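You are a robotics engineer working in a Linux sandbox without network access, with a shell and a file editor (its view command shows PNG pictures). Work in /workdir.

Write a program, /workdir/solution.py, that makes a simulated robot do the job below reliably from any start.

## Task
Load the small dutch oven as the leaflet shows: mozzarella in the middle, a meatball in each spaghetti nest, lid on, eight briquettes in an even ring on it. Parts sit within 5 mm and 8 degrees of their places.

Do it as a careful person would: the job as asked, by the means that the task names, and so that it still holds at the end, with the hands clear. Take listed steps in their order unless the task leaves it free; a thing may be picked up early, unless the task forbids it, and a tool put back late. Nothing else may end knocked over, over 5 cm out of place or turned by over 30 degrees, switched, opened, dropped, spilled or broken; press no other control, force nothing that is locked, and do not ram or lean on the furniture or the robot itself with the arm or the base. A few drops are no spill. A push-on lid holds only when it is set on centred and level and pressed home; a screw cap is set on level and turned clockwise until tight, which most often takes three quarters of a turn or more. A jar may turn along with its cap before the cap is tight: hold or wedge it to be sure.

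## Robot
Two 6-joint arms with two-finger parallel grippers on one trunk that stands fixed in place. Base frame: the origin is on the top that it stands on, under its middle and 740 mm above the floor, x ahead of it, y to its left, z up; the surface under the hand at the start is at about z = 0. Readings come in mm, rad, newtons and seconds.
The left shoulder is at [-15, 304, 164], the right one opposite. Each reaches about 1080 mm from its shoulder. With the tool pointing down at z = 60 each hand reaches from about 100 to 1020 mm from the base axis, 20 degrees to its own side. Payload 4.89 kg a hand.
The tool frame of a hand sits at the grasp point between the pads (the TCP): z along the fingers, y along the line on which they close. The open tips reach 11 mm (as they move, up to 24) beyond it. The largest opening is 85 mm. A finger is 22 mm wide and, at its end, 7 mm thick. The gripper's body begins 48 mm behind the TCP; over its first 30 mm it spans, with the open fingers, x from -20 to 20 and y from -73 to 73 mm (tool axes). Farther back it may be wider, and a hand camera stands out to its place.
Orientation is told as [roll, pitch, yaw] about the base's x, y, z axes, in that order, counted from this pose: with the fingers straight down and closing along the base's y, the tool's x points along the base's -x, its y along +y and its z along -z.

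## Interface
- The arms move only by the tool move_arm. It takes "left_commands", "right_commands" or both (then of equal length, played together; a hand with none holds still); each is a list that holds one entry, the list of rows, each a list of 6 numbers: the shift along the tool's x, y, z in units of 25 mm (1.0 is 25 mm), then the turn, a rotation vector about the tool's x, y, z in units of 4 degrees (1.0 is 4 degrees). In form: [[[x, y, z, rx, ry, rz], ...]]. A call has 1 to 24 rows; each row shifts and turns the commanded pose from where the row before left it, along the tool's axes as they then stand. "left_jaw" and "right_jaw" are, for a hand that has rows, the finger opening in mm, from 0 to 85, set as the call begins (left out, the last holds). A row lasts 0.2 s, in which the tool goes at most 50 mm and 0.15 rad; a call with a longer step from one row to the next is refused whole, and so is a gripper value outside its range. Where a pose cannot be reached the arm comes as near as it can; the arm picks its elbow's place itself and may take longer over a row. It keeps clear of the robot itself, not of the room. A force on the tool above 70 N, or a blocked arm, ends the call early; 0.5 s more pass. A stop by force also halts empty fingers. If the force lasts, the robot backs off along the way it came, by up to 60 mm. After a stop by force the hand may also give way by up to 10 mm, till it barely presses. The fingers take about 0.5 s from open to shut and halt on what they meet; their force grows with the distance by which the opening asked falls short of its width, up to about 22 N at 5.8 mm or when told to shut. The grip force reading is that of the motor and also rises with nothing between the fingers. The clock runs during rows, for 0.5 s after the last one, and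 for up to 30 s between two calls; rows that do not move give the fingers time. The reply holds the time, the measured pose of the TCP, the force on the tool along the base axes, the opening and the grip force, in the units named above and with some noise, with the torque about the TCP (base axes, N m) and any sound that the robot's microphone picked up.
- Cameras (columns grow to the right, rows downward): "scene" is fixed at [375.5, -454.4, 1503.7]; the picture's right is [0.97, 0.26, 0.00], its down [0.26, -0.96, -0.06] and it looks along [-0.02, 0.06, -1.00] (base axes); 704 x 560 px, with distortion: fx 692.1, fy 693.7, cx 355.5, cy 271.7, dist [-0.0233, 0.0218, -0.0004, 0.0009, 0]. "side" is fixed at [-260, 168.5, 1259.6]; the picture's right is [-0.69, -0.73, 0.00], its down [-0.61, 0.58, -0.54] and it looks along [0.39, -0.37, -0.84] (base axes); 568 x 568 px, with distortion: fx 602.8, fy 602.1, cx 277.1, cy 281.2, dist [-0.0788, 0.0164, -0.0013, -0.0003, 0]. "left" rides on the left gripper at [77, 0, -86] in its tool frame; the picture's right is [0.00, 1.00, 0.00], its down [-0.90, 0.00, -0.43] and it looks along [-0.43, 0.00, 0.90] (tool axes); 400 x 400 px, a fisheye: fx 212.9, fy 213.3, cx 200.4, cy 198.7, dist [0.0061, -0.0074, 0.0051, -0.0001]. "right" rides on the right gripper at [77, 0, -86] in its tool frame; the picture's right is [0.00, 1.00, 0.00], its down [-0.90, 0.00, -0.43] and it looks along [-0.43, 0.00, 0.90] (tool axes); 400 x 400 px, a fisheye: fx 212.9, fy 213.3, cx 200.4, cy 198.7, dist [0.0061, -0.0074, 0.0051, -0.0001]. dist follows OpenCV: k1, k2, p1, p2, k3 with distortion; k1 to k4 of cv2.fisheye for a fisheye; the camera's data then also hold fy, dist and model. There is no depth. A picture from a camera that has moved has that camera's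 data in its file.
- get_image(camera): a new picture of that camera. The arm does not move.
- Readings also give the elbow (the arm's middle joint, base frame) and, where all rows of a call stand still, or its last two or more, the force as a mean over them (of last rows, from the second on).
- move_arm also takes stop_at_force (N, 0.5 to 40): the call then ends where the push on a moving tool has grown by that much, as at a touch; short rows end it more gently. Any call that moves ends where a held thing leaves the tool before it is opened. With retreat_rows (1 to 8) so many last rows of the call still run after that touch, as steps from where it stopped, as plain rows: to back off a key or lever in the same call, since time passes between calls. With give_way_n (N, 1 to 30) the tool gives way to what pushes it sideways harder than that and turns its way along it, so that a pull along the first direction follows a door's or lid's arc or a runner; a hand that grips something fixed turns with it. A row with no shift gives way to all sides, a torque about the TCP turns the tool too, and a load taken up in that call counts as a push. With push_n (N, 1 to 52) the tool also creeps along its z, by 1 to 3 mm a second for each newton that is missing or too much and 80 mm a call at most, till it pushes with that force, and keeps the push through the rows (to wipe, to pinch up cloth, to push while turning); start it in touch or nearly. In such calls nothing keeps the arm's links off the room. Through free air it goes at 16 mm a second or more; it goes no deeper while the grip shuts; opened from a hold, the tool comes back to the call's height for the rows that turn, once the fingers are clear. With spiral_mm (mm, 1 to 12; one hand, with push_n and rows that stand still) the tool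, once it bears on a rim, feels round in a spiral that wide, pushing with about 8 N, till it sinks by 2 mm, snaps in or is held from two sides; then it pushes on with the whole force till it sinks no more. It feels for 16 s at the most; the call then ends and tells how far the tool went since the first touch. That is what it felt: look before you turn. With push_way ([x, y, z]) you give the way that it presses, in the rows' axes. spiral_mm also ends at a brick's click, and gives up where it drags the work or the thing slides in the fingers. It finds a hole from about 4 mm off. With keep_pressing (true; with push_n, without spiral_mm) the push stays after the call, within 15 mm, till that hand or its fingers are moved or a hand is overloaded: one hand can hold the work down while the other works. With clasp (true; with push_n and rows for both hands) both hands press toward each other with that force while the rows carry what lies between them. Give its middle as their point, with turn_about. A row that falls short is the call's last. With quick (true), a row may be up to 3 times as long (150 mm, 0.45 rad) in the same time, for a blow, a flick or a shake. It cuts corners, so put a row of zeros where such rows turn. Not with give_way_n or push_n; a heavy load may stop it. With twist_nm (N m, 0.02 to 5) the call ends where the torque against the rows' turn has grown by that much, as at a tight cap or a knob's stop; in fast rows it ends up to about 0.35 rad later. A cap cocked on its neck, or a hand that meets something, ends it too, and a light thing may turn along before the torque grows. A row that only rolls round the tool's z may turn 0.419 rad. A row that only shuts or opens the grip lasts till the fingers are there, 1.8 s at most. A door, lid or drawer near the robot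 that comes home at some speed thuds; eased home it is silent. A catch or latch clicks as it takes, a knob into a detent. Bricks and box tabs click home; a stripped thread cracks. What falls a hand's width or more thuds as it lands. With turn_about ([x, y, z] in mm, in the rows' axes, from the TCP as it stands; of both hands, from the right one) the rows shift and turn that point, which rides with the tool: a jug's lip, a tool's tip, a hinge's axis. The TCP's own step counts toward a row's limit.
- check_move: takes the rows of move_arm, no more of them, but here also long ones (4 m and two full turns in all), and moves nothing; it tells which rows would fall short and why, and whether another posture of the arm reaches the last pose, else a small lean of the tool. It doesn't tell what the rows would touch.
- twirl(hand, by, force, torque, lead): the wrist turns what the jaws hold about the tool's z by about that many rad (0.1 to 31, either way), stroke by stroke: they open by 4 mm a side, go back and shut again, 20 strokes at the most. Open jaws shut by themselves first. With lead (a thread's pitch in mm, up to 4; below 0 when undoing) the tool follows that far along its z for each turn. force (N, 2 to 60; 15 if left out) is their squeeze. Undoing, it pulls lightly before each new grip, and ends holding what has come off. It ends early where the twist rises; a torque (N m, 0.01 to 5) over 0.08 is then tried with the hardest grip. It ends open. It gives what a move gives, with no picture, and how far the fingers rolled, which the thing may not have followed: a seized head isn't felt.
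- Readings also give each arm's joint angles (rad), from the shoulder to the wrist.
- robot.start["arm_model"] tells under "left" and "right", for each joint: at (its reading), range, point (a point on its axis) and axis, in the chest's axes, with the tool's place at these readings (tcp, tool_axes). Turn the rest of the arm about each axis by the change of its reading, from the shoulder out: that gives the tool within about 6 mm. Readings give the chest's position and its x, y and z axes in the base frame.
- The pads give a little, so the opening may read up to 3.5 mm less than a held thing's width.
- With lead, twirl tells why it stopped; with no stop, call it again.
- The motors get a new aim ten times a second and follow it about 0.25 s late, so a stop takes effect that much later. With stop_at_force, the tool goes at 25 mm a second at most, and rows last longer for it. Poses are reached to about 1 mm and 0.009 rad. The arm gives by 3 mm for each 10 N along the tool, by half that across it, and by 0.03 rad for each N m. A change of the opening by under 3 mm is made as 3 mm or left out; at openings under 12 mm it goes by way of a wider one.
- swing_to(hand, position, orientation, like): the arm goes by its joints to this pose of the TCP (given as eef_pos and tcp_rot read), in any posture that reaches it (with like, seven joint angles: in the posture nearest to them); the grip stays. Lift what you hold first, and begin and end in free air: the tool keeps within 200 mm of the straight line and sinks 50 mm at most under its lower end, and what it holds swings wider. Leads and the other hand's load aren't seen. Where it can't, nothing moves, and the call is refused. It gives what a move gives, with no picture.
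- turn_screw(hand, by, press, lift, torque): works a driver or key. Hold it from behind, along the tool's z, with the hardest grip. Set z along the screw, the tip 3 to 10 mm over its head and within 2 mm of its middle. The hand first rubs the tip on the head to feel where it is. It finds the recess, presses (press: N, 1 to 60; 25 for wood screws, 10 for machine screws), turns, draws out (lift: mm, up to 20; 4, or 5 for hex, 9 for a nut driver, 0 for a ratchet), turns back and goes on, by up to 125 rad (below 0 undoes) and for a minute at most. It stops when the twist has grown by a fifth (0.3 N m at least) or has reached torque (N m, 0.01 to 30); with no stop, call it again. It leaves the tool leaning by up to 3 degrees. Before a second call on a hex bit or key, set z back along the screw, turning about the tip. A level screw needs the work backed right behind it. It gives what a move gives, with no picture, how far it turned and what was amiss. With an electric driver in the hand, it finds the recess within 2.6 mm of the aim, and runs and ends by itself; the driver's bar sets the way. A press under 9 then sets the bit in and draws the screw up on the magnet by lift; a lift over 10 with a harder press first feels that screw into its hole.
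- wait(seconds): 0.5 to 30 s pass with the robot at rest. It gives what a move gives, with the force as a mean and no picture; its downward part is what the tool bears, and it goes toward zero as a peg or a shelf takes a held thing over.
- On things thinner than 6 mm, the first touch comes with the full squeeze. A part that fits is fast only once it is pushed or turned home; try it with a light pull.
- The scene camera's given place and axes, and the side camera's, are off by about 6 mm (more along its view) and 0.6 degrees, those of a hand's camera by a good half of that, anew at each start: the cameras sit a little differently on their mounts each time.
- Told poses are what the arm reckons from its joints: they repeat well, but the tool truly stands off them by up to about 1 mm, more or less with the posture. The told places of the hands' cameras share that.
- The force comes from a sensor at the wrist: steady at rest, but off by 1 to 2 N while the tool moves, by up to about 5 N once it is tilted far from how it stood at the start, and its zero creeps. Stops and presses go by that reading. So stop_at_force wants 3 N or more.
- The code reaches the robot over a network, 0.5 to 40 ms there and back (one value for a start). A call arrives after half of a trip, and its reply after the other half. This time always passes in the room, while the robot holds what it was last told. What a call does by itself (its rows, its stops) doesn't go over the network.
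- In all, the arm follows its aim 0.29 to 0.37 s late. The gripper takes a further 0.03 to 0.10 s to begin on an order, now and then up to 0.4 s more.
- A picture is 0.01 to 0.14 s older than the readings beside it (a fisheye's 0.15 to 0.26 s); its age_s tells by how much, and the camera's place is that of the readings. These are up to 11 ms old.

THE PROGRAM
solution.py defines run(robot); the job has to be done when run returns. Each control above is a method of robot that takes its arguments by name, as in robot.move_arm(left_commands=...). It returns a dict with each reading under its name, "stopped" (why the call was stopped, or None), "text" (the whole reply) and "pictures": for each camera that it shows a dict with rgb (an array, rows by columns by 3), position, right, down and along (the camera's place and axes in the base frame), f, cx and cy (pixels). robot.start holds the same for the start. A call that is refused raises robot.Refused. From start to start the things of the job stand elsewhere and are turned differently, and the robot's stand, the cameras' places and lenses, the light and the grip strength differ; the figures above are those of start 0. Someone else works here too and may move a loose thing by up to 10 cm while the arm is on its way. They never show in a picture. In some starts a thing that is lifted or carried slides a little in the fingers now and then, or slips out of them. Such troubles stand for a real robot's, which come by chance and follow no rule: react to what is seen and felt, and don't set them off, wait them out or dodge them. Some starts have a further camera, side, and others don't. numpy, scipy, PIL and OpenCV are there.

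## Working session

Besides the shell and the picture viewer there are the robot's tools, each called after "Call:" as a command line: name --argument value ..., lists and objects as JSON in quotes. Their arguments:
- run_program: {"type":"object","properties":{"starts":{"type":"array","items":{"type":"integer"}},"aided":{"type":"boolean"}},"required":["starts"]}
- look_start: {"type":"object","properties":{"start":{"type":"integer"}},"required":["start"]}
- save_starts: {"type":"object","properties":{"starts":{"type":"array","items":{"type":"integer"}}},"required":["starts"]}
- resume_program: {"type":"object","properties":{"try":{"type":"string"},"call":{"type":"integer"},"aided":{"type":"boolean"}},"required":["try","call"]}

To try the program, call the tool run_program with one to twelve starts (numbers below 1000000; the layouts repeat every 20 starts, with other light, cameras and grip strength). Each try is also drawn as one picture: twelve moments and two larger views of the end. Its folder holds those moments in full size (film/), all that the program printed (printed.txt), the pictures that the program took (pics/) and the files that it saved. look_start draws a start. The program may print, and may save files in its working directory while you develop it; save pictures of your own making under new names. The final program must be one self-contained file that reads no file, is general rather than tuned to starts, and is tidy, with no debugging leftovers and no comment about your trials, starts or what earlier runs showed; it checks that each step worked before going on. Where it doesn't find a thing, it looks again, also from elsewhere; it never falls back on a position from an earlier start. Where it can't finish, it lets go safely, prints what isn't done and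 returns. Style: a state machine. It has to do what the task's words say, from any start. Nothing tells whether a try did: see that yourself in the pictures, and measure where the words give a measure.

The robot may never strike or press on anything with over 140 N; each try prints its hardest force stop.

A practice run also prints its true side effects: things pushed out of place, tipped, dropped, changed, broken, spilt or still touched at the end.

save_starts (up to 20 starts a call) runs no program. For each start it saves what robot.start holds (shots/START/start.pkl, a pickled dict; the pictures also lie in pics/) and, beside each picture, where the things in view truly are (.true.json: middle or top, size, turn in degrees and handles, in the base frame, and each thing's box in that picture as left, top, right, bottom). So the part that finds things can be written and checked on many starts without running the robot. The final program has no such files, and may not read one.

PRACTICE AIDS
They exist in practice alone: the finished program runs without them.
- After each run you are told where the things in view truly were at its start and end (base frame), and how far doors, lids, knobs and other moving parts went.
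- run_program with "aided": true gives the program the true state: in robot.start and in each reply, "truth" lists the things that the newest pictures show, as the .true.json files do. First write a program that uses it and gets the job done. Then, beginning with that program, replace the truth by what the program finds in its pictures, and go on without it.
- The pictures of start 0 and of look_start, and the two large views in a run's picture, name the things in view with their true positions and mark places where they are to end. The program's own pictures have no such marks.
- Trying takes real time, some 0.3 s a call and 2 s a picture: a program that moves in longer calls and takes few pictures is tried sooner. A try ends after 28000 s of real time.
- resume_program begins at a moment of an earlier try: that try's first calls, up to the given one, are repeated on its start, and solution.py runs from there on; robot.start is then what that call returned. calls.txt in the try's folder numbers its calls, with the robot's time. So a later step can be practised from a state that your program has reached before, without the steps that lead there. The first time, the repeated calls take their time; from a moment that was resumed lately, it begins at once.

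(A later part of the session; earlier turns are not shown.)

```bash
cd /workdir/dev && ls -la && wc -l p_*.py && cat p_head.py p_view.py p_kit.py
```

```text
total 212
drwxr-xr-x 2 agent agent  4096 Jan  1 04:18 .
drwxr-xr-x 7 agent agent  4096 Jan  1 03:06 ..
-rw-r--r-- 1 agent agent   176 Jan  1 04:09 M13.npy
-rw-r--r-- 1 agent agent  1676 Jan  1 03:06 explore_head.py
-rw-r--r-- 1 agent agent  3730 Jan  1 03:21 geo.py
-rw-r--r-- 1 agent agent  1736 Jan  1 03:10 leaf.py
-rw-r--r-- 1 agent agent   152 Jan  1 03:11 leafx.npy
-rw-r--r-- 1 agent agent   716 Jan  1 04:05 lib.py
-rw-r--r-- 1 agent agent   224 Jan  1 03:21 m005.npy
-rw-r--r-- 1 agent agent  2687 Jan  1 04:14 o1.txt
-rw-r--r-- 1 agent agent  2733 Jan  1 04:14 o2.txt
-rw-r--r-- 1 agent agent  5584 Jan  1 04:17 p_arm.py
-rw-r--r-- 1 agent agent  2754 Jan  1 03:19 p_dbg.py
-rw-r--r-- 1 agent agent 14008 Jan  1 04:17 p_find.py
-rw-r--r-- 1 agent agent  2115 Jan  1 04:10 p_head.py
-rw-r--r-- 1 agent agent  2985 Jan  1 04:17 p_kit.py
-rw-r--r-- 1 agent agent 10993 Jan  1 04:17 p_move.py
-rw-r--r-- 1 agent agent  4611 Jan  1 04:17 p_room.py
-rw-r--r-- 1 agent agent  6166 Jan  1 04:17 p_view.py
-rw-r--r-- 1 agent agent 24332 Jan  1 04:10 rooms.pkl
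-rw-r--r-- 1 agent agent   897 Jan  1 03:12 t1.py
-rw-r--r-- 1 agent agent  1072 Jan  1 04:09 t10.py
-rw-r--r-- 1 agent agent   913 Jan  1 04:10 t11.py
-rw-r--r-- 1 agent agent  1780 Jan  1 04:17 t12.py
-rw-r--r-- 1 agent agent   612 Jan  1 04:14 t13.py
-rw-r--r-- 1 agent agent  1553 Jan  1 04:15 t14.py
-rw-r--r-- 1 agent agent   957 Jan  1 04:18 t15.py
-rw-r--r-- 1 agent agent  2561 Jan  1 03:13 t2.py
-rw-r--r-- 1 agent agent   300 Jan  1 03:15 t3.py
-rw-r--r-- 1 agent agent  1626 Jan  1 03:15 t4.py
-rw-r--r-- 1 agent agent  2278 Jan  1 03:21 t5.py
-rw-r--r-- 1 agent agent  1030 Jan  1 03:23 t6.py
-rw-r--r-- 1 agent agent  2073 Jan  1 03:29 t7.py
-rw-r--r-- 1 agent agent  1368 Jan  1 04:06 t8.py
-rw-r--r-- 1 agent agent   927 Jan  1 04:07 t9.py
-rw-r--r-- 1 agent agent  1368 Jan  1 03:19 x1.py
-rw-r--r-- 1 agent agent  1266 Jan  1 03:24 x2.py
-rw-r--r-- 1 agent agent  1166 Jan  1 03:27 x3.py
-rw-r--r-- 1 agent agent  3118 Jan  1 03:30 x4.py
   97 p_arm.py
   40 p_dbg.py
  269 p_find.py
   66 p_head.py
   72 p_kit.py
  188 p_move.py
   85 p_room.py
  116 p_view.py
  933 total
"""Loads the small dutch oven: mozzarella, nests, meatballs, lid and a ring of briquettes.

Lengths are in mm and angles in rad, in the robot's base frame. A pose is
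[x, y, z, yaw, lean]: the jaws always close level, and the wrist leans towards the yaw.
"""
import math
from dataclasses import dataclass, field, replace
from enum import Enum, auto

import cv2
import numpy as np
from scipy import ndimage
from scipy.optimize import least_squares
from scipy.spatial.transform import Rotation

DEG = math.pi / 180
UP = np.array([0.0, 0.0, 1.0])
TOOL_DOWN = np.diag([-1.0, 1.0, -1.0])
CAMERA_IN_TOOL = np.array([77.0, 0.0, -86.0])

# Sizes of the kit. The lid's heights count from its underside.
RIM_RADIUS, RIM_Z, SAUCE_RADIUS, SAUCE_Z, EAR_REACH, EAR_Z = 103.8, 104.1, 87.6, 33.4, 128.0, 95.0
LID_RADIUS, LID_FACE, LID_EDGE, LID_TOP, LID_SEAT = 107.0, 11.2, 22.5, 51.0, 99.0
BAR_LENGTH, BAR_WIDTH = 50.0, 13.0
PAGE_WIDTH, PAGE_HEIGHT, PAGE_LEAN = 420.0, 297.0, 30 * DEG
TRAY_Z, NEST_FLOOR = 4.0, 11.5

# The leaflet's plan.
NEST_RING, BRIQUETTE_RING = 52.3, 71.3


def wrap(angle, period=2 * math.pi):
    return (angle + period / 2) % period - period / 2


def heading(angle):
    """Level unit vector(s) at an angle about the base's z."""
    return np.stack([np.cos(angle), np.sin(angle), np.zeros_like(angle, float)], -1)


def length(vectors):
    return np.sqrt(np.sum(np.square(vectors), -1))


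def apart(points, others):
    """Distance in plan."""
    return length(np.asarray(points)[..., :2] - np.asarray(others)[..., :2])


def at_height(point, z):
    return np.array([point[0], point[1], z], float)


def tool_axes(poses):
    """The tool's x, y and z as the columns of a matrix."""
    ahead, lean = heading(poses[..., 3]), poses[..., 4, None]
    return np.stack([UP * np.sin(lean) - ahead * np.cos(lean),
                     heading(poses[..., 3] + math.pi / 2),
                     -UP * np.cos(lean) - ahead * np.sin(lean)], -1)


def tip_reach(opening):
    """How far the finger tips reach beyond the TCP."""
    return 24.3 - 57.15 * (1 - math.sqrt(1 - ((opening / 2 - 5.7) / 57.15) ** 2))


# ---------------------------------------------------------------- cameras

class View:
    """A picture with its camera. For a hand's camera, opening is that of the fingers."""

    def __init__(self, picture, opening=None, mount=np.zeros(6)):
        self.rgb = picture["rgb"].astype(np.float32)
        left, _, right = np.linalg.svd(np.array([picture[k] for k in ("right", "down", "along")]).T)
        self.told = np.array(picture["position"], float), left @ right
        self.focal = np.array([picture["f"], picture.get("fy", picture["f"])])
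        self.middle = np.array([picture["cx"], picture["cy"]])
        self.dist = np.array(picture.get("dist", np.zeros(5)), float)
        self.fisheye = picture.get("model") == "fisheye"
        self.remount(mount)
        self.clear = np.zeros(self.rgb.shape[:2], np.uint8)
        self.clear[4:-4, 4:-4] = 1
        if opening is not None:
            self.hide_gripper(opening)

    def remount(self, mount):
        """Corrects the told place by a shift and a turn in the camera's own axes."""
        place, axes = self.told
        self.place = place + axes @ mount[:3]
        self.axes = axes @ Rotation.from_rotvec(mount[3:]).as_matrix()

    def hide_gripper(self, opening):
        rows, columns = np.indices(self.clear.shape)
        self.clear[np.hypot(columns - self.middle[0], rows - self.middle[1]) > 228] = 0
        tilt = math.atan2(0.43, 0.90)
        turn = np.array([[0, -math.cos(tilt), -math.sin(tilt)], [1, 0, 0],
                         [0, -math.sin(tilt), math.cos(tilt)]])
        half, tip = opening / 2, tip_reach(opening)
        finger = [(12, half - 1.5, tip + 2), (12, half + 9, tip + 2), (12, half + 16, tip - 22),
                  (12, half + 16, tip - 45), (12, half - 1.5, tip - 45)]
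        linkage = [(20, half - 1.5, tip - 43), (20, half + 28, tip - 40), (20, half + 52, tip - 66),
                   (20, 110, -85), (20, 0, -85)]
        body = [(20, 0, -52), (20, 60, -52), (20, 60, -110), (20, 0, -110)]
        for outline in (finger, linkage, body):
            for side in (-1, 1):
                corners = np.array([(x * way, y * side, z) for x, y, z in outline for way in (-1, 1)])
                pixels = self.lens((corners - CAMERA_IN_TOOL) @ turn)
                cv2.fillConvexPoly(self.clear, cv2.convexHull(pixels.round().astype(np.int32)), 0)

    def lens(self, points):
        """Pixels of points in the camera's axes."""
        if self.fisheye:
            radius = length(points[..., :2]) + 1e-9
            angle = np.arctan2(radius, points[..., 2])
            bent = angle * np.polyval([*self.dist[3::-1], 1], angle ** 2)
            return points[..., :2] * (bent / radius)[..., None] * self.focal + self.middle
        k1, k2, p1, p2, k3 = self.dist
        x, y = np.moveaxis(points[..., :2] / np.maximum(points[..., 2:], 1.0), -1, 0).clip(-1.2, 1.2)
        square = x * x + y * y
        gain = np.polyval([k3, k2, k1, 1], square)
        return np.stack([x * gain + 2 * p1 * x * y + p2 * (square + 2 * x * x),
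                         y * gain + 2 * p2 * x * y + p1 * (square + 2 * y * y)], -1) * self.focal + self.middle

    def project(self, points):
        return self.lens((points - self.place) @ self.axes)

    def rays(self, pixels):
        """Unit lines of sight through the pixels of a hand's camera."""
        flat = (pixels - self.middle) / self.focal
        bent = angle = length(flat) + 1e-9
        for _ in range(5):
            angle = bent / np.polyval([*self.dist[3::-1], 1], angle ** 2)
        return np.concatenate([flat * (np.sin(angle) / bent)[..., None], np.cos(angle)[..., None]], -1) @ self.axes.T

    def sample(self, image, points):
        """The image's values at a 2D array of points, and which of these are in clear sight."""
        pixels = self.project(points).astype(np.float32)
        return (cv2.remap(image, pixels, None, cv2.INTER_CUBIC),
                cv2.remap(self.clear, pixels, None, cv2.INTER_NEAREST) > 0)

    def grey(self, blur=0.7):
        return cv2.GaussianBlur(self.rgb.mean(2), (0, 0), blur)

    def tint(self, weights, blur=0.7):
        """A difference of colour channels, free of brightness and of the camera's colour cast."""
        rgb = cv2.GaussianBlur(self.rgb, (0, 0), blur)
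        tint = rgb @ np.float32(weights) / (rgb.sum(2) + 20)
        return tint - np.median(tint[(self.clear > 0) & (np.ptp(rgb, axis=2) < 0.2 * rgb.mean(2) + 2)])

    def sees(self, point):
        return self.sample(self.clear, point[None, None])[1].item()


def level_grid(centre, half_x, half_y, step):
    """Points of a level patch; rows run along x and columns along y."""
    x, y = np.meshgrid(np.arange(-half_x, half_x + 1e-6, step), np.arange(-half_y, half_y + 1e-6, step),
                       indexing="ij")
    return centre + np.stack([x, y, np.zeros_like(x)], -1)


def disc_mean(values, seen, inner, outer, step):
    """Mean of the seen values in a ring round each cell, and the share of the ring that is seen."""
    span = np.arange(-math.ceil(outer / step), math.ceil(outer / step) + 1) * step
    radius = np.hypot(*np.meshgrid(span, span))
    kernel = ((radius >= inner) & (radius <= outer)).astype(np.float32)
    total, share = (cv2.filter2D(image.astype(np.float32), -1, kernel / kernel.sum(), borderType=cv2.BORDER_CONSTANT)
                    for image in (values * seen, seen))
    return total / np.maximum(share, 0.02), share


def trace(view, image, points, outward, reach):
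    """How far out from each point the image rises most steeply, how steeply, and if that is in sight."""
    step = max(0.25, reach / 24)
    offsets = np.arange(-reach, reach + 1e-6, step)
    values, seen = view.sample(image, points[:, None] + outward[:, None] * offsets[:, None])
    slope = ndimage.gaussian_filter1d(values, 2, axis=1, order=1, mode="nearest") / step
    best, rows = slope[:, 1:-1].argmax(1) + 1, np.arange(len(points))
    before, peak, after = (slope[rows, best + shift] for shift in (-1, 0, 1))
    fine = (before - after) / np.minimum(2 * (before - 2 * peak + after), -1e-9)
    return offsets[best] + step * fine.clip(-1, 1), peak, seen.all(1)


# ---------------------------------------------------------------- the kit

@dataclass(frozen=True)
class Grip:
    """One way to take a thing, with the openings to come with, to ask for and to let go with."""
    turns: tuple  # yaws of the hand against the thing's
    width: float
    opened: float
    shut: float
    released: float


@dataclass(frozen=True)
class Kind:
    name: str
    radius: float
    height: float
    grip_z: float         # the pads hold it this far above its underside ...
    bite: float           # ... and the tips reach this far past that point
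    grips: tuple
    profile: tuple = ()   # (radius, z) of the edges that can make its outline
    colour: tuple = None  # red less green and green less blue, where it has a colour
    period: float = 0.0   # it looks the same after this turn; 0 if it is round


def rounded(radius, height, power):
    """The profile of a body that bulges like a ball (power 2) or a pillow."""
    return tuple((radius * (1 - abs(share) ** power) ** (1 / power), height * (1 + share) / 2)
                 for share in np.linspace(-0.9, 0.9, 19))


ANY_TURN = tuple(np.arange(0, 360, 15) * DEG)
SQUARE_TURNS = tuple(np.arange(0, 360, 90) * DEG)
MOZZARELLA = Kind("mozzarella", 18, 22, 16, 6, (Grip(ANY_TURN, 36, 46, 34.5, 42),), ((17.2, 21.5),))
NEST = Kind("nest", 27, 26, 18, 7, (Grip(ANY_TURN, 52, 63, 49.5, 59),), ((25.5, 3), (26.3, 23)), (0.077, 0.129))
MEATBALL = Kind("meatball", 14.5, 27, 13.5, 2.5, (Grip(ANY_TURN, 29, 39, 25, 35),), rounded(14.3, 27, 2), (0.13, 0.066))
BRIQUETTE = Kind("briquette", 22, 26, 13, 4, (Grip(SQUARE_TURNS, 41, 49, 36, 45), Grip(SQUARE_TURNS, 41, 45.5, 36, 45)),
                 rounded(20.5, 26, 2.6), period=math.pi / 2)
LID = Kind("lid", LID_RADIUS, LID_TOP, 45, 16, (Grip(SQUARE_TURNS[::2], BAR_WIDTH, 34, 0, 30),
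                                                Grip(SQUARE_TURNS[1::2], BAR_LENGTH, 68, 0, 64)), period=math.pi)
FOOD = (MOZZARELLA, NEST, MEATBALL)


@dataclass(eq=False)
class Spot:
    """Where a thing stands or is to stand: the middle of its underside, and its turn."""
    place: np.ndarray
    yaw: float = 0.0
    kind: Kind = None
    brim: float = 0.0  # the finger tips have to stay above this
    tilt: float = 0.0

    @property
    def middle(self):
        return self.place + UP * self.kind.height / 2


def grip_poses(spot, grip, turns, leans):
    """Poses that hold a thing on a spot, for all pairs of turn and lean."""
    poses = np.zeros((len(turns), len(leans), 5))
    poses[..., 3], poses[..., 4] = spot.yaw + np.array(turns)[:, None], leans
    poses[..., :3] = (spot.place + UP * spot.kind.grip_z
                      - tool_axes(poses)[..., 2] * (tip_reach(grip.width) - spot.kind.bite))
    lowest = poses[..., 2] - tip_reach(grip.width) * np.cos(leans) - 11 * abs(np.sin(leans))
    poses[..., 2] += np.maximum(spot.brim - lowest, 0)
    return poses


def raised(poses, height):
    return poses + np.array([0, 0, height, 0, 0])
```

```bash
cd /workdir/dev && cat p_find.py
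```

```text
# ---------------------------------------------------------------- finding the large things

RED, GREEN, YELLOW = (1, -1, 0), (0, 1, -1), (0.5, 0.5, -1)
TABLE_MIDDLE, TABLE_HALF = np.array([350.0, 0.0, 0.0]), (450, 1000)


def find_oven(views):
    """Rough place of the oven, from the red disc of its sauce; None if it doesn't show."""
    step = 5.0
    grid = level_grid(at_height(TABLE_MIDDLE, SAUCE_Z), *TABLE_HALF, step)
    score = np.zeros(grid.shape[:2])
    for view in views:
        tint, seen = view.sample(view.tint(RED, 1.2), grid)
        red = tint > 0.085
        inside, share = disc_mean(red, seen, 0, SAUCE_RADIUS - 6, step)
        outside, _ = disc_mean(red, seen, SAUCE_RADIUS + 12, SAUCE_RADIUS + 40, step)
        score += np.maximum(inside * share - outside, 0) ** 2
    score = ndimage.gaussian_filter(score, 2)
    best = np.unravel_index(score.argmax(), score.shape)
    return at_height(grid[best], 0) if score[best] > 0.4 ** 2 else None


def page_axes(yaw):
    """The leaflet's directions: to its reader's left, up the page and out of its face."""
    ahead = heading(yaw)
    return (heading(yaw + math.pi / 2), ahead * math.sin(PAGE_LEAN) + UP * math.cos(PAGE_LEAN),
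            UP * math.sin(PAGE_LEAN) - ahead * math.cos(PAGE_LEAN))


def find_leaflet(views, oven):
    """The leaflet behind the oven, from the blank margin of its page; None if it doesn't show."""
    along = np.linspace(-0.48, 0.48, 30) * PAGE_WIDTH
    upward = np.linspace(0.03, 0.7, 15) * PAGE_HEIGHT
    border = np.array([(u, 0, 0, 1) for u in along]
                      + [(way * PAGE_WIDTH / 2, v, -way, 0) for v in upward for way in (-1, 1)])
    images = [view.tint(YELLOW, 1.0) for view in views]

    def best(middle, half, step, yaws):
        places = level_grid(middle, *half, step).reshape(-1, 1, 3)
        found = []
        for yaw in yaws:
            axes = np.array(page_axes(yaw)[:2])
            score, weight = 0, 30
            for view, image in zip(views, images):
                (inner, seen), (outer, also) = (
                    view.sample(image, places + (border[:, :2] + way * step * border[:, 2:]) @ axes) for way in (1, -1))
                score = score + (np.tanh((inner - outer) / 0.02) * (seen & also)).sum(1)
                weight = weight + (seen & also).sum(1)
            found.append(((score / weight).max(), yaw, places[(score / weight).argmax(), 0]))
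        return max(found, key=lambda entry: entry[0])

    _, yaw, place = best(oven + [180, 0, 0], (110, 350), 10, np.arange(-16, 17, 4) * DEG)
    score, yaw, place = best(place, (12, 20), 4, yaw + np.arange(-3, 4) * DEG)
    find_leaflet.score = score
    return Spot(place, yaw) if score > 0.25 else None


@dataclass(frozen=True)
class Ring:
    """A circular edge, across which the feature rises outwards by at least `slope` a mm."""
    radius: float
    z: float
    feature: callable
    slope: float
    hidden_from: float  # a camera this far out on a side doesn't see the edge there


AROUND = heading(np.arange(0, 360, 3) * DEG)
RIM = Ring(RIM_RADIUS, RIM_Z, lambda view: view.grey(), 1.5, 90)
SAUCE = Ring(SAUCE_RADIUS, SAUCE_Z, lambda view: -view.tint(RED), 0.008, 100)
LID_FLOOR = Ring(99.2, LID_FACE, lambda view: -view.grey(), 1.0, 70)
LID_RIM = Ring(104.6, LID_EDGE, lambda view: view.grey(), 1.5, 70)
MOUNT_LEEWAY = np.array([3, 3, 3, 0.4 * DEG, 0.4 * DEG, 0.4 * DEG])


def fit_rings(views, rings, rough, free=(1, 1, 0, 0, 0), calibrate=False):
    """Fits a round thing to its edges; None if they aren't there.

    Gives its place, its axis and the cameras' mount. `free` tells which of x, y, z and the
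    two tilts may change.
    """
    leeway = np.r_[np.multiply(free, [40, 40, 15, 0.15, 0.15]), MOUNT_LEEWAY * calibrate]
    images = [[ring.feature(view) for ring in rings] for view in views]

    def unpack(trial):
        values = np.zeros(11)
        values[leeway > 0] = trial * leeway[leeway > 0]
        return rough + values[:3], Rotation.from_rotvec([*values[3:5], 0]).as_matrix(), values[5:]

    def misses(trial):
        place, axes, mount = unpack(trial)
        found = []
        for view, ring, pixels in edges:
            if calibrate:
                view.remount(mount)
            centre, rays = place + ring.z * axes[:, 2], view.rays(pixels)
            hits = view.place + rays * ((centre - view.place) @ axes[:, 2] / (rays @ axes[:, 2]))[:, None]
            found.append(length(hits - centre) - ring.radius)
        return np.concatenate(found + [trial])

    fit = np.zeros(np.count_nonzero(leeway))
    for reach in (16, 6, 3):
        place, axes, _ = unpack(fit)
        outward, edges = AROUND @ axes.T, []
        for view, features in zip(views, images):
            for ring, image in zip(rings, features):
                circle = place + ring.z * axes[:, 2] + ring.radius * outward
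                offset, slope, seen = trace(view, image, circle, outward, reach)
                good = seen & (slope > ring.slope) & (outward @ (view.place - place) < ring.hidden_from)
                edges.append((view, ring, view.project(circle + offset[:, None] * outward)[good]))
        fit = least_squares(misses, fit, loss="soft_l1", f_scale=0.4).x
    fit_rings.dbg = misses(fit)
    return unpack(fit) if np.sum(abs(misses(fit)) < 1) > 22 * len(edges) + len(fit) else None


def find_ears(views, centre):
    """The oven's turn: the direction, away from the robot, that is square to its ears."""
    angles = np.arange(0, 360, 0.5) * DEG
    points = at_height(centre, EAR_Z) + heading(angles) * np.linspace(EAR_REACH - 14, EAR_REACH - 7, 5)[:, None, None]
    outside = at_height(centre, EAR_Z) + heading(angles) * np.linspace(EAR_REACH + 4, EAR_REACH + 9, 3)[:, None, None]
    flank, tip, half_width = 0, 0, 24
    for view in views:
        grey = np.log(view.grey() + 8)
        (ear, seen), (beyond, also) = view.sample(grey, points), view.sample(grey, outside)
        ear, seen = ear.mean(0), seen.all(0)
        rise = np.tanh(ndimage.gaussian_filter1d(ear, 1.5, order=1, mode="wrap") / 0.1) * ndimage.minimum_filter1d(seen, 7)
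        flank = flank + ndimage.gaussian_filter1d(np.roll(rise, -half_width) - np.roll(rise, half_width), 2, mode="wrap")
        tip = tip + ndimage.uniform_filter1d(np.tanh((beyond.mean(0) - ear) / 0.3) * seen * also.all(0), 30, mode="wrap")
    score = (flank + tip).reshape(2, -1).sum(0)
    find_ears.dbg = flank, tip
    near = score.argmax() + np.arange(-10, 11)
    weights = np.maximum(flank.reshape(2, -1).sum(0).take(near, mode="wrap"), 0) ** 2 + 1e-9
    return wrap(np.average(near, weights=weights) * 0.5 * DEG - math.pi / 2, math.pi)


def outline_match(view, image, grid, step, points, normals, noise):
    """For each cell of a level grid, how well the image's slopes point out of an outline round it."""
    values, seen = view.sample(image, grid)
    seen = ndimage.binary_erosion(seen, iterations=2).astype(np.float32)
    slopes = np.array([ndimage.gaussian_filter(values, 1.2, order=order) / step for order in ((1, 0), (0, 1))])
    slopes *= seen / np.sqrt(np.sum(slopes ** 2, 0) + noise ** 2)
    cells = np.round(points[:, :2] / step).astype(int)
    half, sums = abs(cells).max(), []
    for layer, weights in ((slopes[0], normals[:, 0]), (slopes[1], normals[:, 1]), (seen, 1.0)):
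        kernel = np.zeros((2 * half + 1,) * 2, np.float32)
        np.add.at(kernel, tuple(cells.T + half), weights / len(cells))
        sums.append(cv2.filter2D(layer, -1, kernel, borderType=cv2.BORDER_CONSTANT))
    return (sums[0] + sums[1]) / np.maximum(sums[2], 0.7)


def peaks(score, grid, step, spacing, least):
    """The cells that are best within a spacing, best first."""
    top = (score == ndimage.maximum_filter(score, 2 * round(spacing / step) + 1)) & (score > least)
    return grid[top][np.argsort(-score[top])]


def spot_lids(view, centre, reach):
    """Rough places, best first, of what may be the lid on the level of a centre."""
    step = 3.0
    grid = level_grid(centre + UP * LID_EDGE, reach + LID_RADIUS, reach + LID_RADIUS, step)
    score = outline_match(view, np.log(view.grey() + 8), grid, step, AROUND * LID_RIM.radius, AROUND, 0.03)
    return [place - UP * LID_EDGE for place in peaks(score, grid, step, 60, 0.4) if apart(place, centre) < reach]


def find_bar(views, place, axes):
    """The direction of the lid's handle, from the long edges of its bar and from its posts."""
    angles = np.arange(0, 180, 0.5) * DEG
    along, across = heading(angles)[:, None] @ axes.T, heading(angles + math.pi / 2)[:, None] @ axes.T
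    middle = place + axes[:, 2] * (LID_TOP - 1.5) + along * np.linspace(-20, 20, 15)[:, None]
    score = 0
    for view in views:
        grey = np.log(view.grey(0.6) + 8)
        bands, seen = zip(*(view.sample(grey, middle + across * shift) for shift in np.arange(-12, 12.1, 0.5)))
        seen = np.array(seen[1:]) & np.array(seen[:-1])
        score = score + np.sum(((np.diff(bands, axis=0) * seen).sum(2) / (seen.sum(2) + 3)) ** 2, 0)
    score = ndimage.gaussian_filter1d(score, 2, mode="wrap")
    find_bar.dbg = score.max() / np.median(score)
    return angles[score.argmax()]


def fit_lid(views, rough, free=(1, 1, 1, 0, 0)):
    fit = fit_rings(views, (LID_FLOOR, LID_RIM), rough, free)
    return fit and Spot(fit[0], find_bar(views, *fit[:2]), LID, tilt=math.acos(min(fit[1][2, 2], 1)))


# ---------------------------------------------------------------- finding the small parts

def unlike(view, kind):
    """An image that is low on a kind of part and rises at its outline."""
    if kind.colour:
        return np.hypot(view.tint(RED) - kind.colour[0], view.tint(GREEN) - kind.colour[1]) * 5
    return np.log(view.grey() + 8) * (-1 if kind is MOZZARELLA else 1)


def plan_outline(kind, yaw):
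    """A part's outline of radius 1, seen from above, and its outward normals."""
    power, way = 3.0 if kind.period else 2.0, AROUND[::2]
    points = way / np.sum(abs(way) ** power, 1, keepdims=True) ** (1 / power)
    normals = np.sign(points) * abs(points) ** (power - 1)
    turn = Rotation.from_rotvec(UP * yaw)
    return turn.apply(points), turn.apply(normals / length(normals)[:, None])


def silhouette(view, spot):
    """The points of a part that make its outline in a view, and their outward normals."""
    outline, normals = plan_outline(spot.kind, spot.yaw)
    radii, heights = np.array(spot.kind.profile).T
    points = spot.place + outline[:, None] * radii[:, None] + UP * heights[:, None]
    spread = np.sum((points - view.place) * normals[:, None], -1) / (view.place[2] - points[..., 2])
    return points[np.arange(len(points)), spread.argmax(1)], normals


def spot_parts(view, kind, centre, reach):
    """Rough spots, best first, of what may be parts of a kind on the level of a centre."""
    radius, z = max(kind.profile)
    step, image = 1.5, unlike(view, kind)
    grid = level_grid(centre + UP * z, reach + radius, reach + radius, step)
    yaws = np.arange(0, kind.period or 1e-3, 15 * DEG)
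    scores = np.array([outline_match(view, image, grid, step, points * radius, normals, 0.012)
                       for points, normals in (plan_outline(kind, yaw) for yaw in yaws)])
    cells = peaks(scores.max(0), np.moveaxis(np.indices(grid.shape[:2]), 0, -1), step, radius * 0.8, 0.42)
    return [Spot(grid[row, column] - UP * z, yaws[scores[:, row, column].argmax()], kind)
            for row, column in cells[:30] if apart(grid[row, column], centre) < reach]


def fit_part(views, rough, sink=0.01):
    """Fits a part to its outline, letting its height change by about `sink`; None if it isn't one."""
    kind, spot = rough.kind, replace(rough)
    images = [unlike(view, kind) for view in views]
    for reach in (6, 4, 2.5, 2.5):
        terms, offsets, trust = [], [], []
        for view, image in zip(views, images):
            points, normals = silhouette(view, spot)
            offset, slope, seen = trace(view, image, points, normals, reach)
            rise = np.sum((points - view.place) * normals, 1) / (view.place[2] - points[:, 2])
            turn = np.cross(points - spot.place, normals)[:, 2]
            terms.append(np.c_[normals[:, :2], rise, turn, np.ones(len(rise))][seen])
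            offsets.append(offset[seen])
            trust.append(np.clip(slope[seen] / 0.03 - 0.2, 0, 1))
        terms, offsets, trust = np.concatenate(terms), np.concatenate(offsets), np.concatenate(trust)
        if len(offsets) < 22 * len(views):
            return None
        prior = np.diag((2 / np.array([30, 30, sink, 1, 0.6])) ** 2)
        pull = prior @ [0, 0, rough.place[2] - spot.place[2], 0, 0]
        change = np.zeros(5)
        for softness in (reach, 2, 1, 0.7, 0.7):
            weights = trust / (1 + ((offsets - terms @ change) / softness) ** 2)
            change = np.linalg.solve(terms.T * weights @ terms + prior, terms.T * weights @ offsets + pull)
        spot.place, spot.yaw = spot.place + change[:3], spot.yaw + change[3]
    fit_part.dbg = np.mean(trust * (abs(offsets - terms @ change) < 1.0)), change[4]
    return spot if fit_part.dbg[0] > 0.45 and looks_like(views[0], spot) else None


def looks_like(view, spot):
    """Whether the top of a spot has its kind's colour."""
    kind = spot.kind
    shares = np.array([0.75, 0.85] if kind is NEST else [0.25, 0.55])[:, None, None]
    top = spot.place + UP * kind.height * 0.9 + AROUND * kind.radius * shares
    (red, green, grey), seen = zip(*(view.sample(image, top) for image in (view.tint(RED), view.tint(GREEN), view.grey())))
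    if seen[0].mean() < 0.3:
        return False
    red, green, grey = (np.median(values[seen[0]]) for values in (red, green, grey))
    looks_like.dbg = red, green, grey / np.percentile(view.grey()[view.clear > 0], 90)
    if kind.colour:
        return math.hypot(red - kind.colour[0], green - kind.colour[1]) < 0.04
    light = looks_like.dbg[2]
    return abs(red) < 0.03 and abs(green - 0.005) < 0.035 and (light > 0.85 if kind is MOZZARELLA else light < 0.8)
```

```bash
cd /workdir/dev && cat p_arm.py p_room.py
```

```text
# ---------------------------------------------------------------- the arms' geometry

UPPER_ARM, FOREARM, WRIST_SIDE, WRIST_LINK, WRIST_TO_TCP = 425.0, 392.0, 134.0, 100.0, 242.0
DRUM_OFFSET, DRUM_RADIUS = 132.0, 87.0


def hand_balls(opening):
    """Balls [x, y, z, radius] in the tool's axes that cover the gripper and its camera."""
    half, tip = opening / 2, tip_reach(opening)
    balls = [[0, 0, -z, 42] for z in (92, 125, 165)] + [[80, 0, -92, 21], [86, 0, -106, 24], [60, 0, -125, 18]]
    for side in (-1, 1):
        balls += [[0, side * 18, -68, 24], [0, side * (36 + half * 0.38), -66, 22],
                  [0, side * (half + 15), -40, 17], [0, side * (half + 7), -16, 12]]
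        balls += [[x, side * (half + 3.5), tip - 3.5, 3.5] for x in (-7.5, 0, 7.5)]
        balls += [[x, side * (half + 6), tip - 21, 7] for x in (-4, 4)]
    return np.array(balls, float)


def load_balls(kind, grip, lean):
    """Balls in the tool's axes that cover a thing that is held at a lean."""
    if kind is LID:
        balls = np.array([[*(heading(angle)[:2] * 95), 12, 12] for angle in np.arange(0, 360, 15) * DEG]
                         + [[0, 0, 12, 12]])
    else:
        balls = np.array([[0, 0, kind.height / 2, kind.height / 2]])
    pose = grip_poses(Spot(np.zeros(3), kind=kind), grip, [0], np.array([lean]))[0, 0]
    return np.c_[(balls[:, :3] - pose[:3]) @ tool_axes(pose), balls[:, 3]]


def gap_between(balls, others):
    """Smallest gap, for each pose, between two sets of balls."""
    balls, others = balls.astype(np.float32)[:, :, None], others.astype(np.float32)[:, None]
    square = sum((balls[..., axis] - others[..., axis]) ** 2 for axis in range(3))
    return (np.sqrt(square) - balls[..., 3] - others[..., 3]).min((1, 2))


class Chain:
    """Inverse kinematics of one arm, and the balls that cover its links."""

    def __init__(self, shoulder):
        self.shoulder = shoulder
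        self.sign = 1.0 if shoulder[1] < 0 else -1.0

    def to_polar(self, poses):
        """[swivel, reach and height of the wrist, yaw against the swivel, lean]."""
        wrist = poses[..., :3] - WRIST_TO_TCP * tool_axes(poses)[..., 2] - self.shoulder
        reach = np.sqrt(np.maximum(length(wrist[..., :2]) ** 2 - WRIST_SIDE ** 2, 1.0))
        swivel = wrap(np.arctan2(wrist[..., 1], wrist[..., 0]) - self.sign * np.arctan2(WRIST_SIDE, reach))
        return np.stack([swivel, reach, wrist[..., 2], wrap(poses[..., 3] - swivel), poses[..., 4]], -1)

    def from_polar(self, polar):
        swivel = polar[..., 0]
        wrist = (self.shoulder + heading(swivel) * polar[..., 1, None] + UP * polar[..., 2, None]
                 + heading(swivel + self.sign * math.pi / 2) * WRIST_SIDE)
        poses = np.concatenate([wrist, (swivel + polar[..., 3])[..., None], polar[..., 4:]], -1)
        poses[..., :3] += WRIST_TO_TCP * tool_axes(poses)[..., 2]
        return poses

    def posture(self, poses, tool):
        """For each pose the balls of the links and of the tool, and how far it is, in mm or
        like measure, from the limits of the joints and from meeting itself."""
        axes, polar = tool_axes(poses), self.to_polar(poses)
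        out, side = heading(polar[:, 0]), heading(polar[:, 0] + self.sign * math.pi / 2)
        wrist = poses[:, :3] - WRIST_TO_TCP * axes[..., 2]
        link = self.sign * np.cross(axes[..., 2], side)
        spread = length(link)
        link = link / np.maximum(spread, 1e-6)[:, None]
        fore_end = wrist - WRIST_LINK * link - WRIST_SIDE * side
        far, high = np.sum((fore_end - self.shoulder) * out, -1), fore_end[:, 2] - self.shoulder[2]
        span = np.hypot(far, high)
        inner = (UPPER_ARM ** 2 + span ** 2 - FOREARM ** 2) / (2 * UPPER_ARM * span)
        lift = np.arctan2(far, high) - np.arccos(np.clip(inner, -1, 1))
        elbow = self.shoulder + UPPER_ARM * (out * np.sin(lift)[:, None] + UP * np.cos(lift)[:, None])
        roll = np.arctan2(np.sum(axes[..., 2] * np.cross(-link, axes[..., 0]), -1), np.sum(-link * axes[..., 0], -1))
        fore = fore_end - elbow
        bend = wrap(np.arctan2(np.sum(fore * out, -1), fore[:, 2])
                    + np.arctan2(link[:, 2], np.sum(link * out, -1)) - 1.8)

        def rod(start, end, radius, count):
            centres = start[:, None] + (end - start)[:, None] * np.linspace(0, 1, count)[:, None]
            return np.concatenate([centres, np.full((len(poses), count, 1), radius)], -1)

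        top = np.broadcast_to(self.shoulder, elbow.shape)
        column = rod(top - 130 * UP, top, 75, 3)
        upper = rod(top + DRUM_OFFSET * side, elbow + DRUM_OFFSET * side, DRUM_RADIUS, 10)
        forearm = rod(elbow + 7 * side, fore_end + 7 * side, 48, 10)
        wrists = np.concatenate([rod(fore_end, fore_end + 127 * side, 48, 4), rod(wrist - 125 * link, wrist, 48, 3),
                                 rod(wrist - 26 * axes[..., 2], wrist + 36 * axes[..., 2], 46, 2)], 1)
        hand = np.concatenate([poses[:, None, :3] + np.einsum("nij,kj->nki", axes, tool[:, :3]),
                               np.broadcast_to(tool[:, 3:], (len(poses), len(tool), 1))], -1)
        root = np.concatenate([column, upper], 1)
        ease = np.min([gap_between(wrists, root), gap_between(hand, root) - 18, gap_between(hand, forearm) - 12,
                       span - 150, (800 - span) / 2, polar[:, 1] - 140, 150 * (lift + 1.5), 150 * (spread - 0.3),
                       150 * (2.8 - abs(polar[:, 0])), 150 * (2.95 - abs(roll)), 150 * (2.8 - abs(bend))], 0)
        return np.concatenate([root, forearm, wrists], 1), hand, ease


# ---------------------------------------------------------------- what is known of the room

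POLE = np.array([[-10 - 0.2 * z, 0, z + 70, 55] for z in range(0, 700, 50)] + [[35, 0, 70, 48]], float)


def corner_gap(outside, above):
    """Gap to a body, from how far a point lies beside it and above it."""
    return np.hypot(np.maximum(outside, 0), np.maximum(above, 0)) + np.minimum(np.maximum(outside, above), 0)


def wall_gap(balls, centre, foot, top):
    """Gap to a thin round wall whose section runs from foot to top, both (radius, z)."""
    section, run = np.stack([apart(balls, centre), balls[..., 2] - centre[2]], -1) - foot, np.subtract(top, foot)
    return length(section - np.clip(section @ run / (run @ run), 0, 1)[..., None] * run) - 2.5


@dataclass
class Room:
    oven: Spot = None
    leaflet: Spot = None
    things: list = field(default_factory=list)
    ground: list = field(default_factory=list)  # [x, y, radius] of the patches where the kit was seen

    def gap(self, balls, taken=None):
        """Smallest gap, for each pose, from balls to the room; they may touch what is to be taken."""
        place, ears = self.oven.place, self.oven.yaw + math.pi / 2
        gaps = [balls[..., 2], wall_gap(balls, place, (85, 0), (RIM_RADIUS - 2.5, RIM_Z - 2.5))]
        gaps += [length(balls[..., :3] - place - heading(ears + turn * DEG) * (EAR_REACH - 12) - UP * (EAR_Z - 6)) - 13
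                 for turn in (-7, 7, 173, 187)]
        posts = [(place, SAUCE_RADIUS, SAUCE_Z)]
        for thing in self.things:
            if thing.kind is LID:
                gaps.append(wall_gap(balls, thing.place, (102, 3), (LID_RADIUS - 1.5, LID_EDGE - 2)))
                posts.append((thing.place, 100, thing.place[2] + LID_FACE))
                posts += [(thing.place + heading(thing.yaw) * shift, 8, thing.place[2] + LID_TOP)
                          for shift in (-18, -6, 6, 18) if thing is not taken]
            elif thing is not taken:
                posts.append((thing.place, thing.kind.radius, thing.place[2] + thing.kind.height))
        gaps += [corner_gap(apart(balls, place) - radius, balls[..., 2] - top) for place, radius, top in posts]
        if self.leaflet:
            left, _, face = page_axes(self.leaflet.yaw)
            offset = balls[..., :3] - self.leaflet.place
            beside = np.hypot(np.maximum(abs(offset @ left) - PAGE_WIDTH / 2 - 20, 0), np.maximum(offset @ face - 8, 0))
            gaps.append(corner_gap(beside, offset[..., 2] - PAGE_HEIGHT * math.cos(PAGE_LEAN) - 25))
            gaps.append(PAGE_HEIGHT * math.sin(PAGE_LEAN) + 70 - offset[..., 0])
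        return np.minimum((np.min(gaps, 0) - balls[..., 3]).min(1), gap_between(balls, POLE[None]))

    def beyond(self, balls):
        """How far balls lie outside the ground on which the kit was seen."""
        patches = np.array(self.ground)
        return (apart(balls[:, :, None], patches) - patches[:, 2]).min(2)

    def overhang(self, balls):
        """How far low balls reach out over unknown ground."""
        reach = np.minimum(self.beyond(balls), 3 * (170 - balls[..., 2]) + 2 * balls[..., 3]) + balls[..., 3]
        return np.maximum(reach, 0).max(1)

    def unknown_gap(self, balls):
        """Gap to what may stand on unknown ground: the farther out, the higher it may be."""
        flank = (balls[..., 2] - 2.5 * (self.beyond(balls) - 110)) / 2.7
        return (np.maximum(flank, balls[..., 2] - 280) - balls[..., 3]).min(1)

    def lid(self):
        return next((thing for thing in self.things if thing.kind is LID), None)

    def covered(self):
        return self.lid() is not None and self.lid().place[2] > RIM_Z / 2

    def support(self, kind, place):
        """The height of what a part at a place would stand on."""
        if self.lid() and apart(place, self.lid().place) < LID_RADIUS:
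            return self.lid().place[2] + LID_FACE
        if apart(place, self.oven.place) > RIM_RADIUS:
            return TRAY_Z
        nested = kind is MEATBALL and any(t.kind is NEST and apart(t.place, place) < 12 for t in self.things)
        return SAUCE_Z + NEST_FLOOR * nested

    def hides(self, eye, point):
        """Whether the leaflet, whose drawings look like parts, lies on a line of sight."""
        left, upward, face = page_axes(self.leaflet.yaw)
        before, behind = (eye - self.leaflet.place) @ face, (point - self.leaflet.place) @ face
        hit = eye + (point - eye) * before / (before - behind + 1e-9) - self.leaflet.place
        return before * behind < 0 and abs(hit @ left) < PAGE_WIDTH / 2 + 15 and hit @ upward < PAGE_HEIGHT + 25
```

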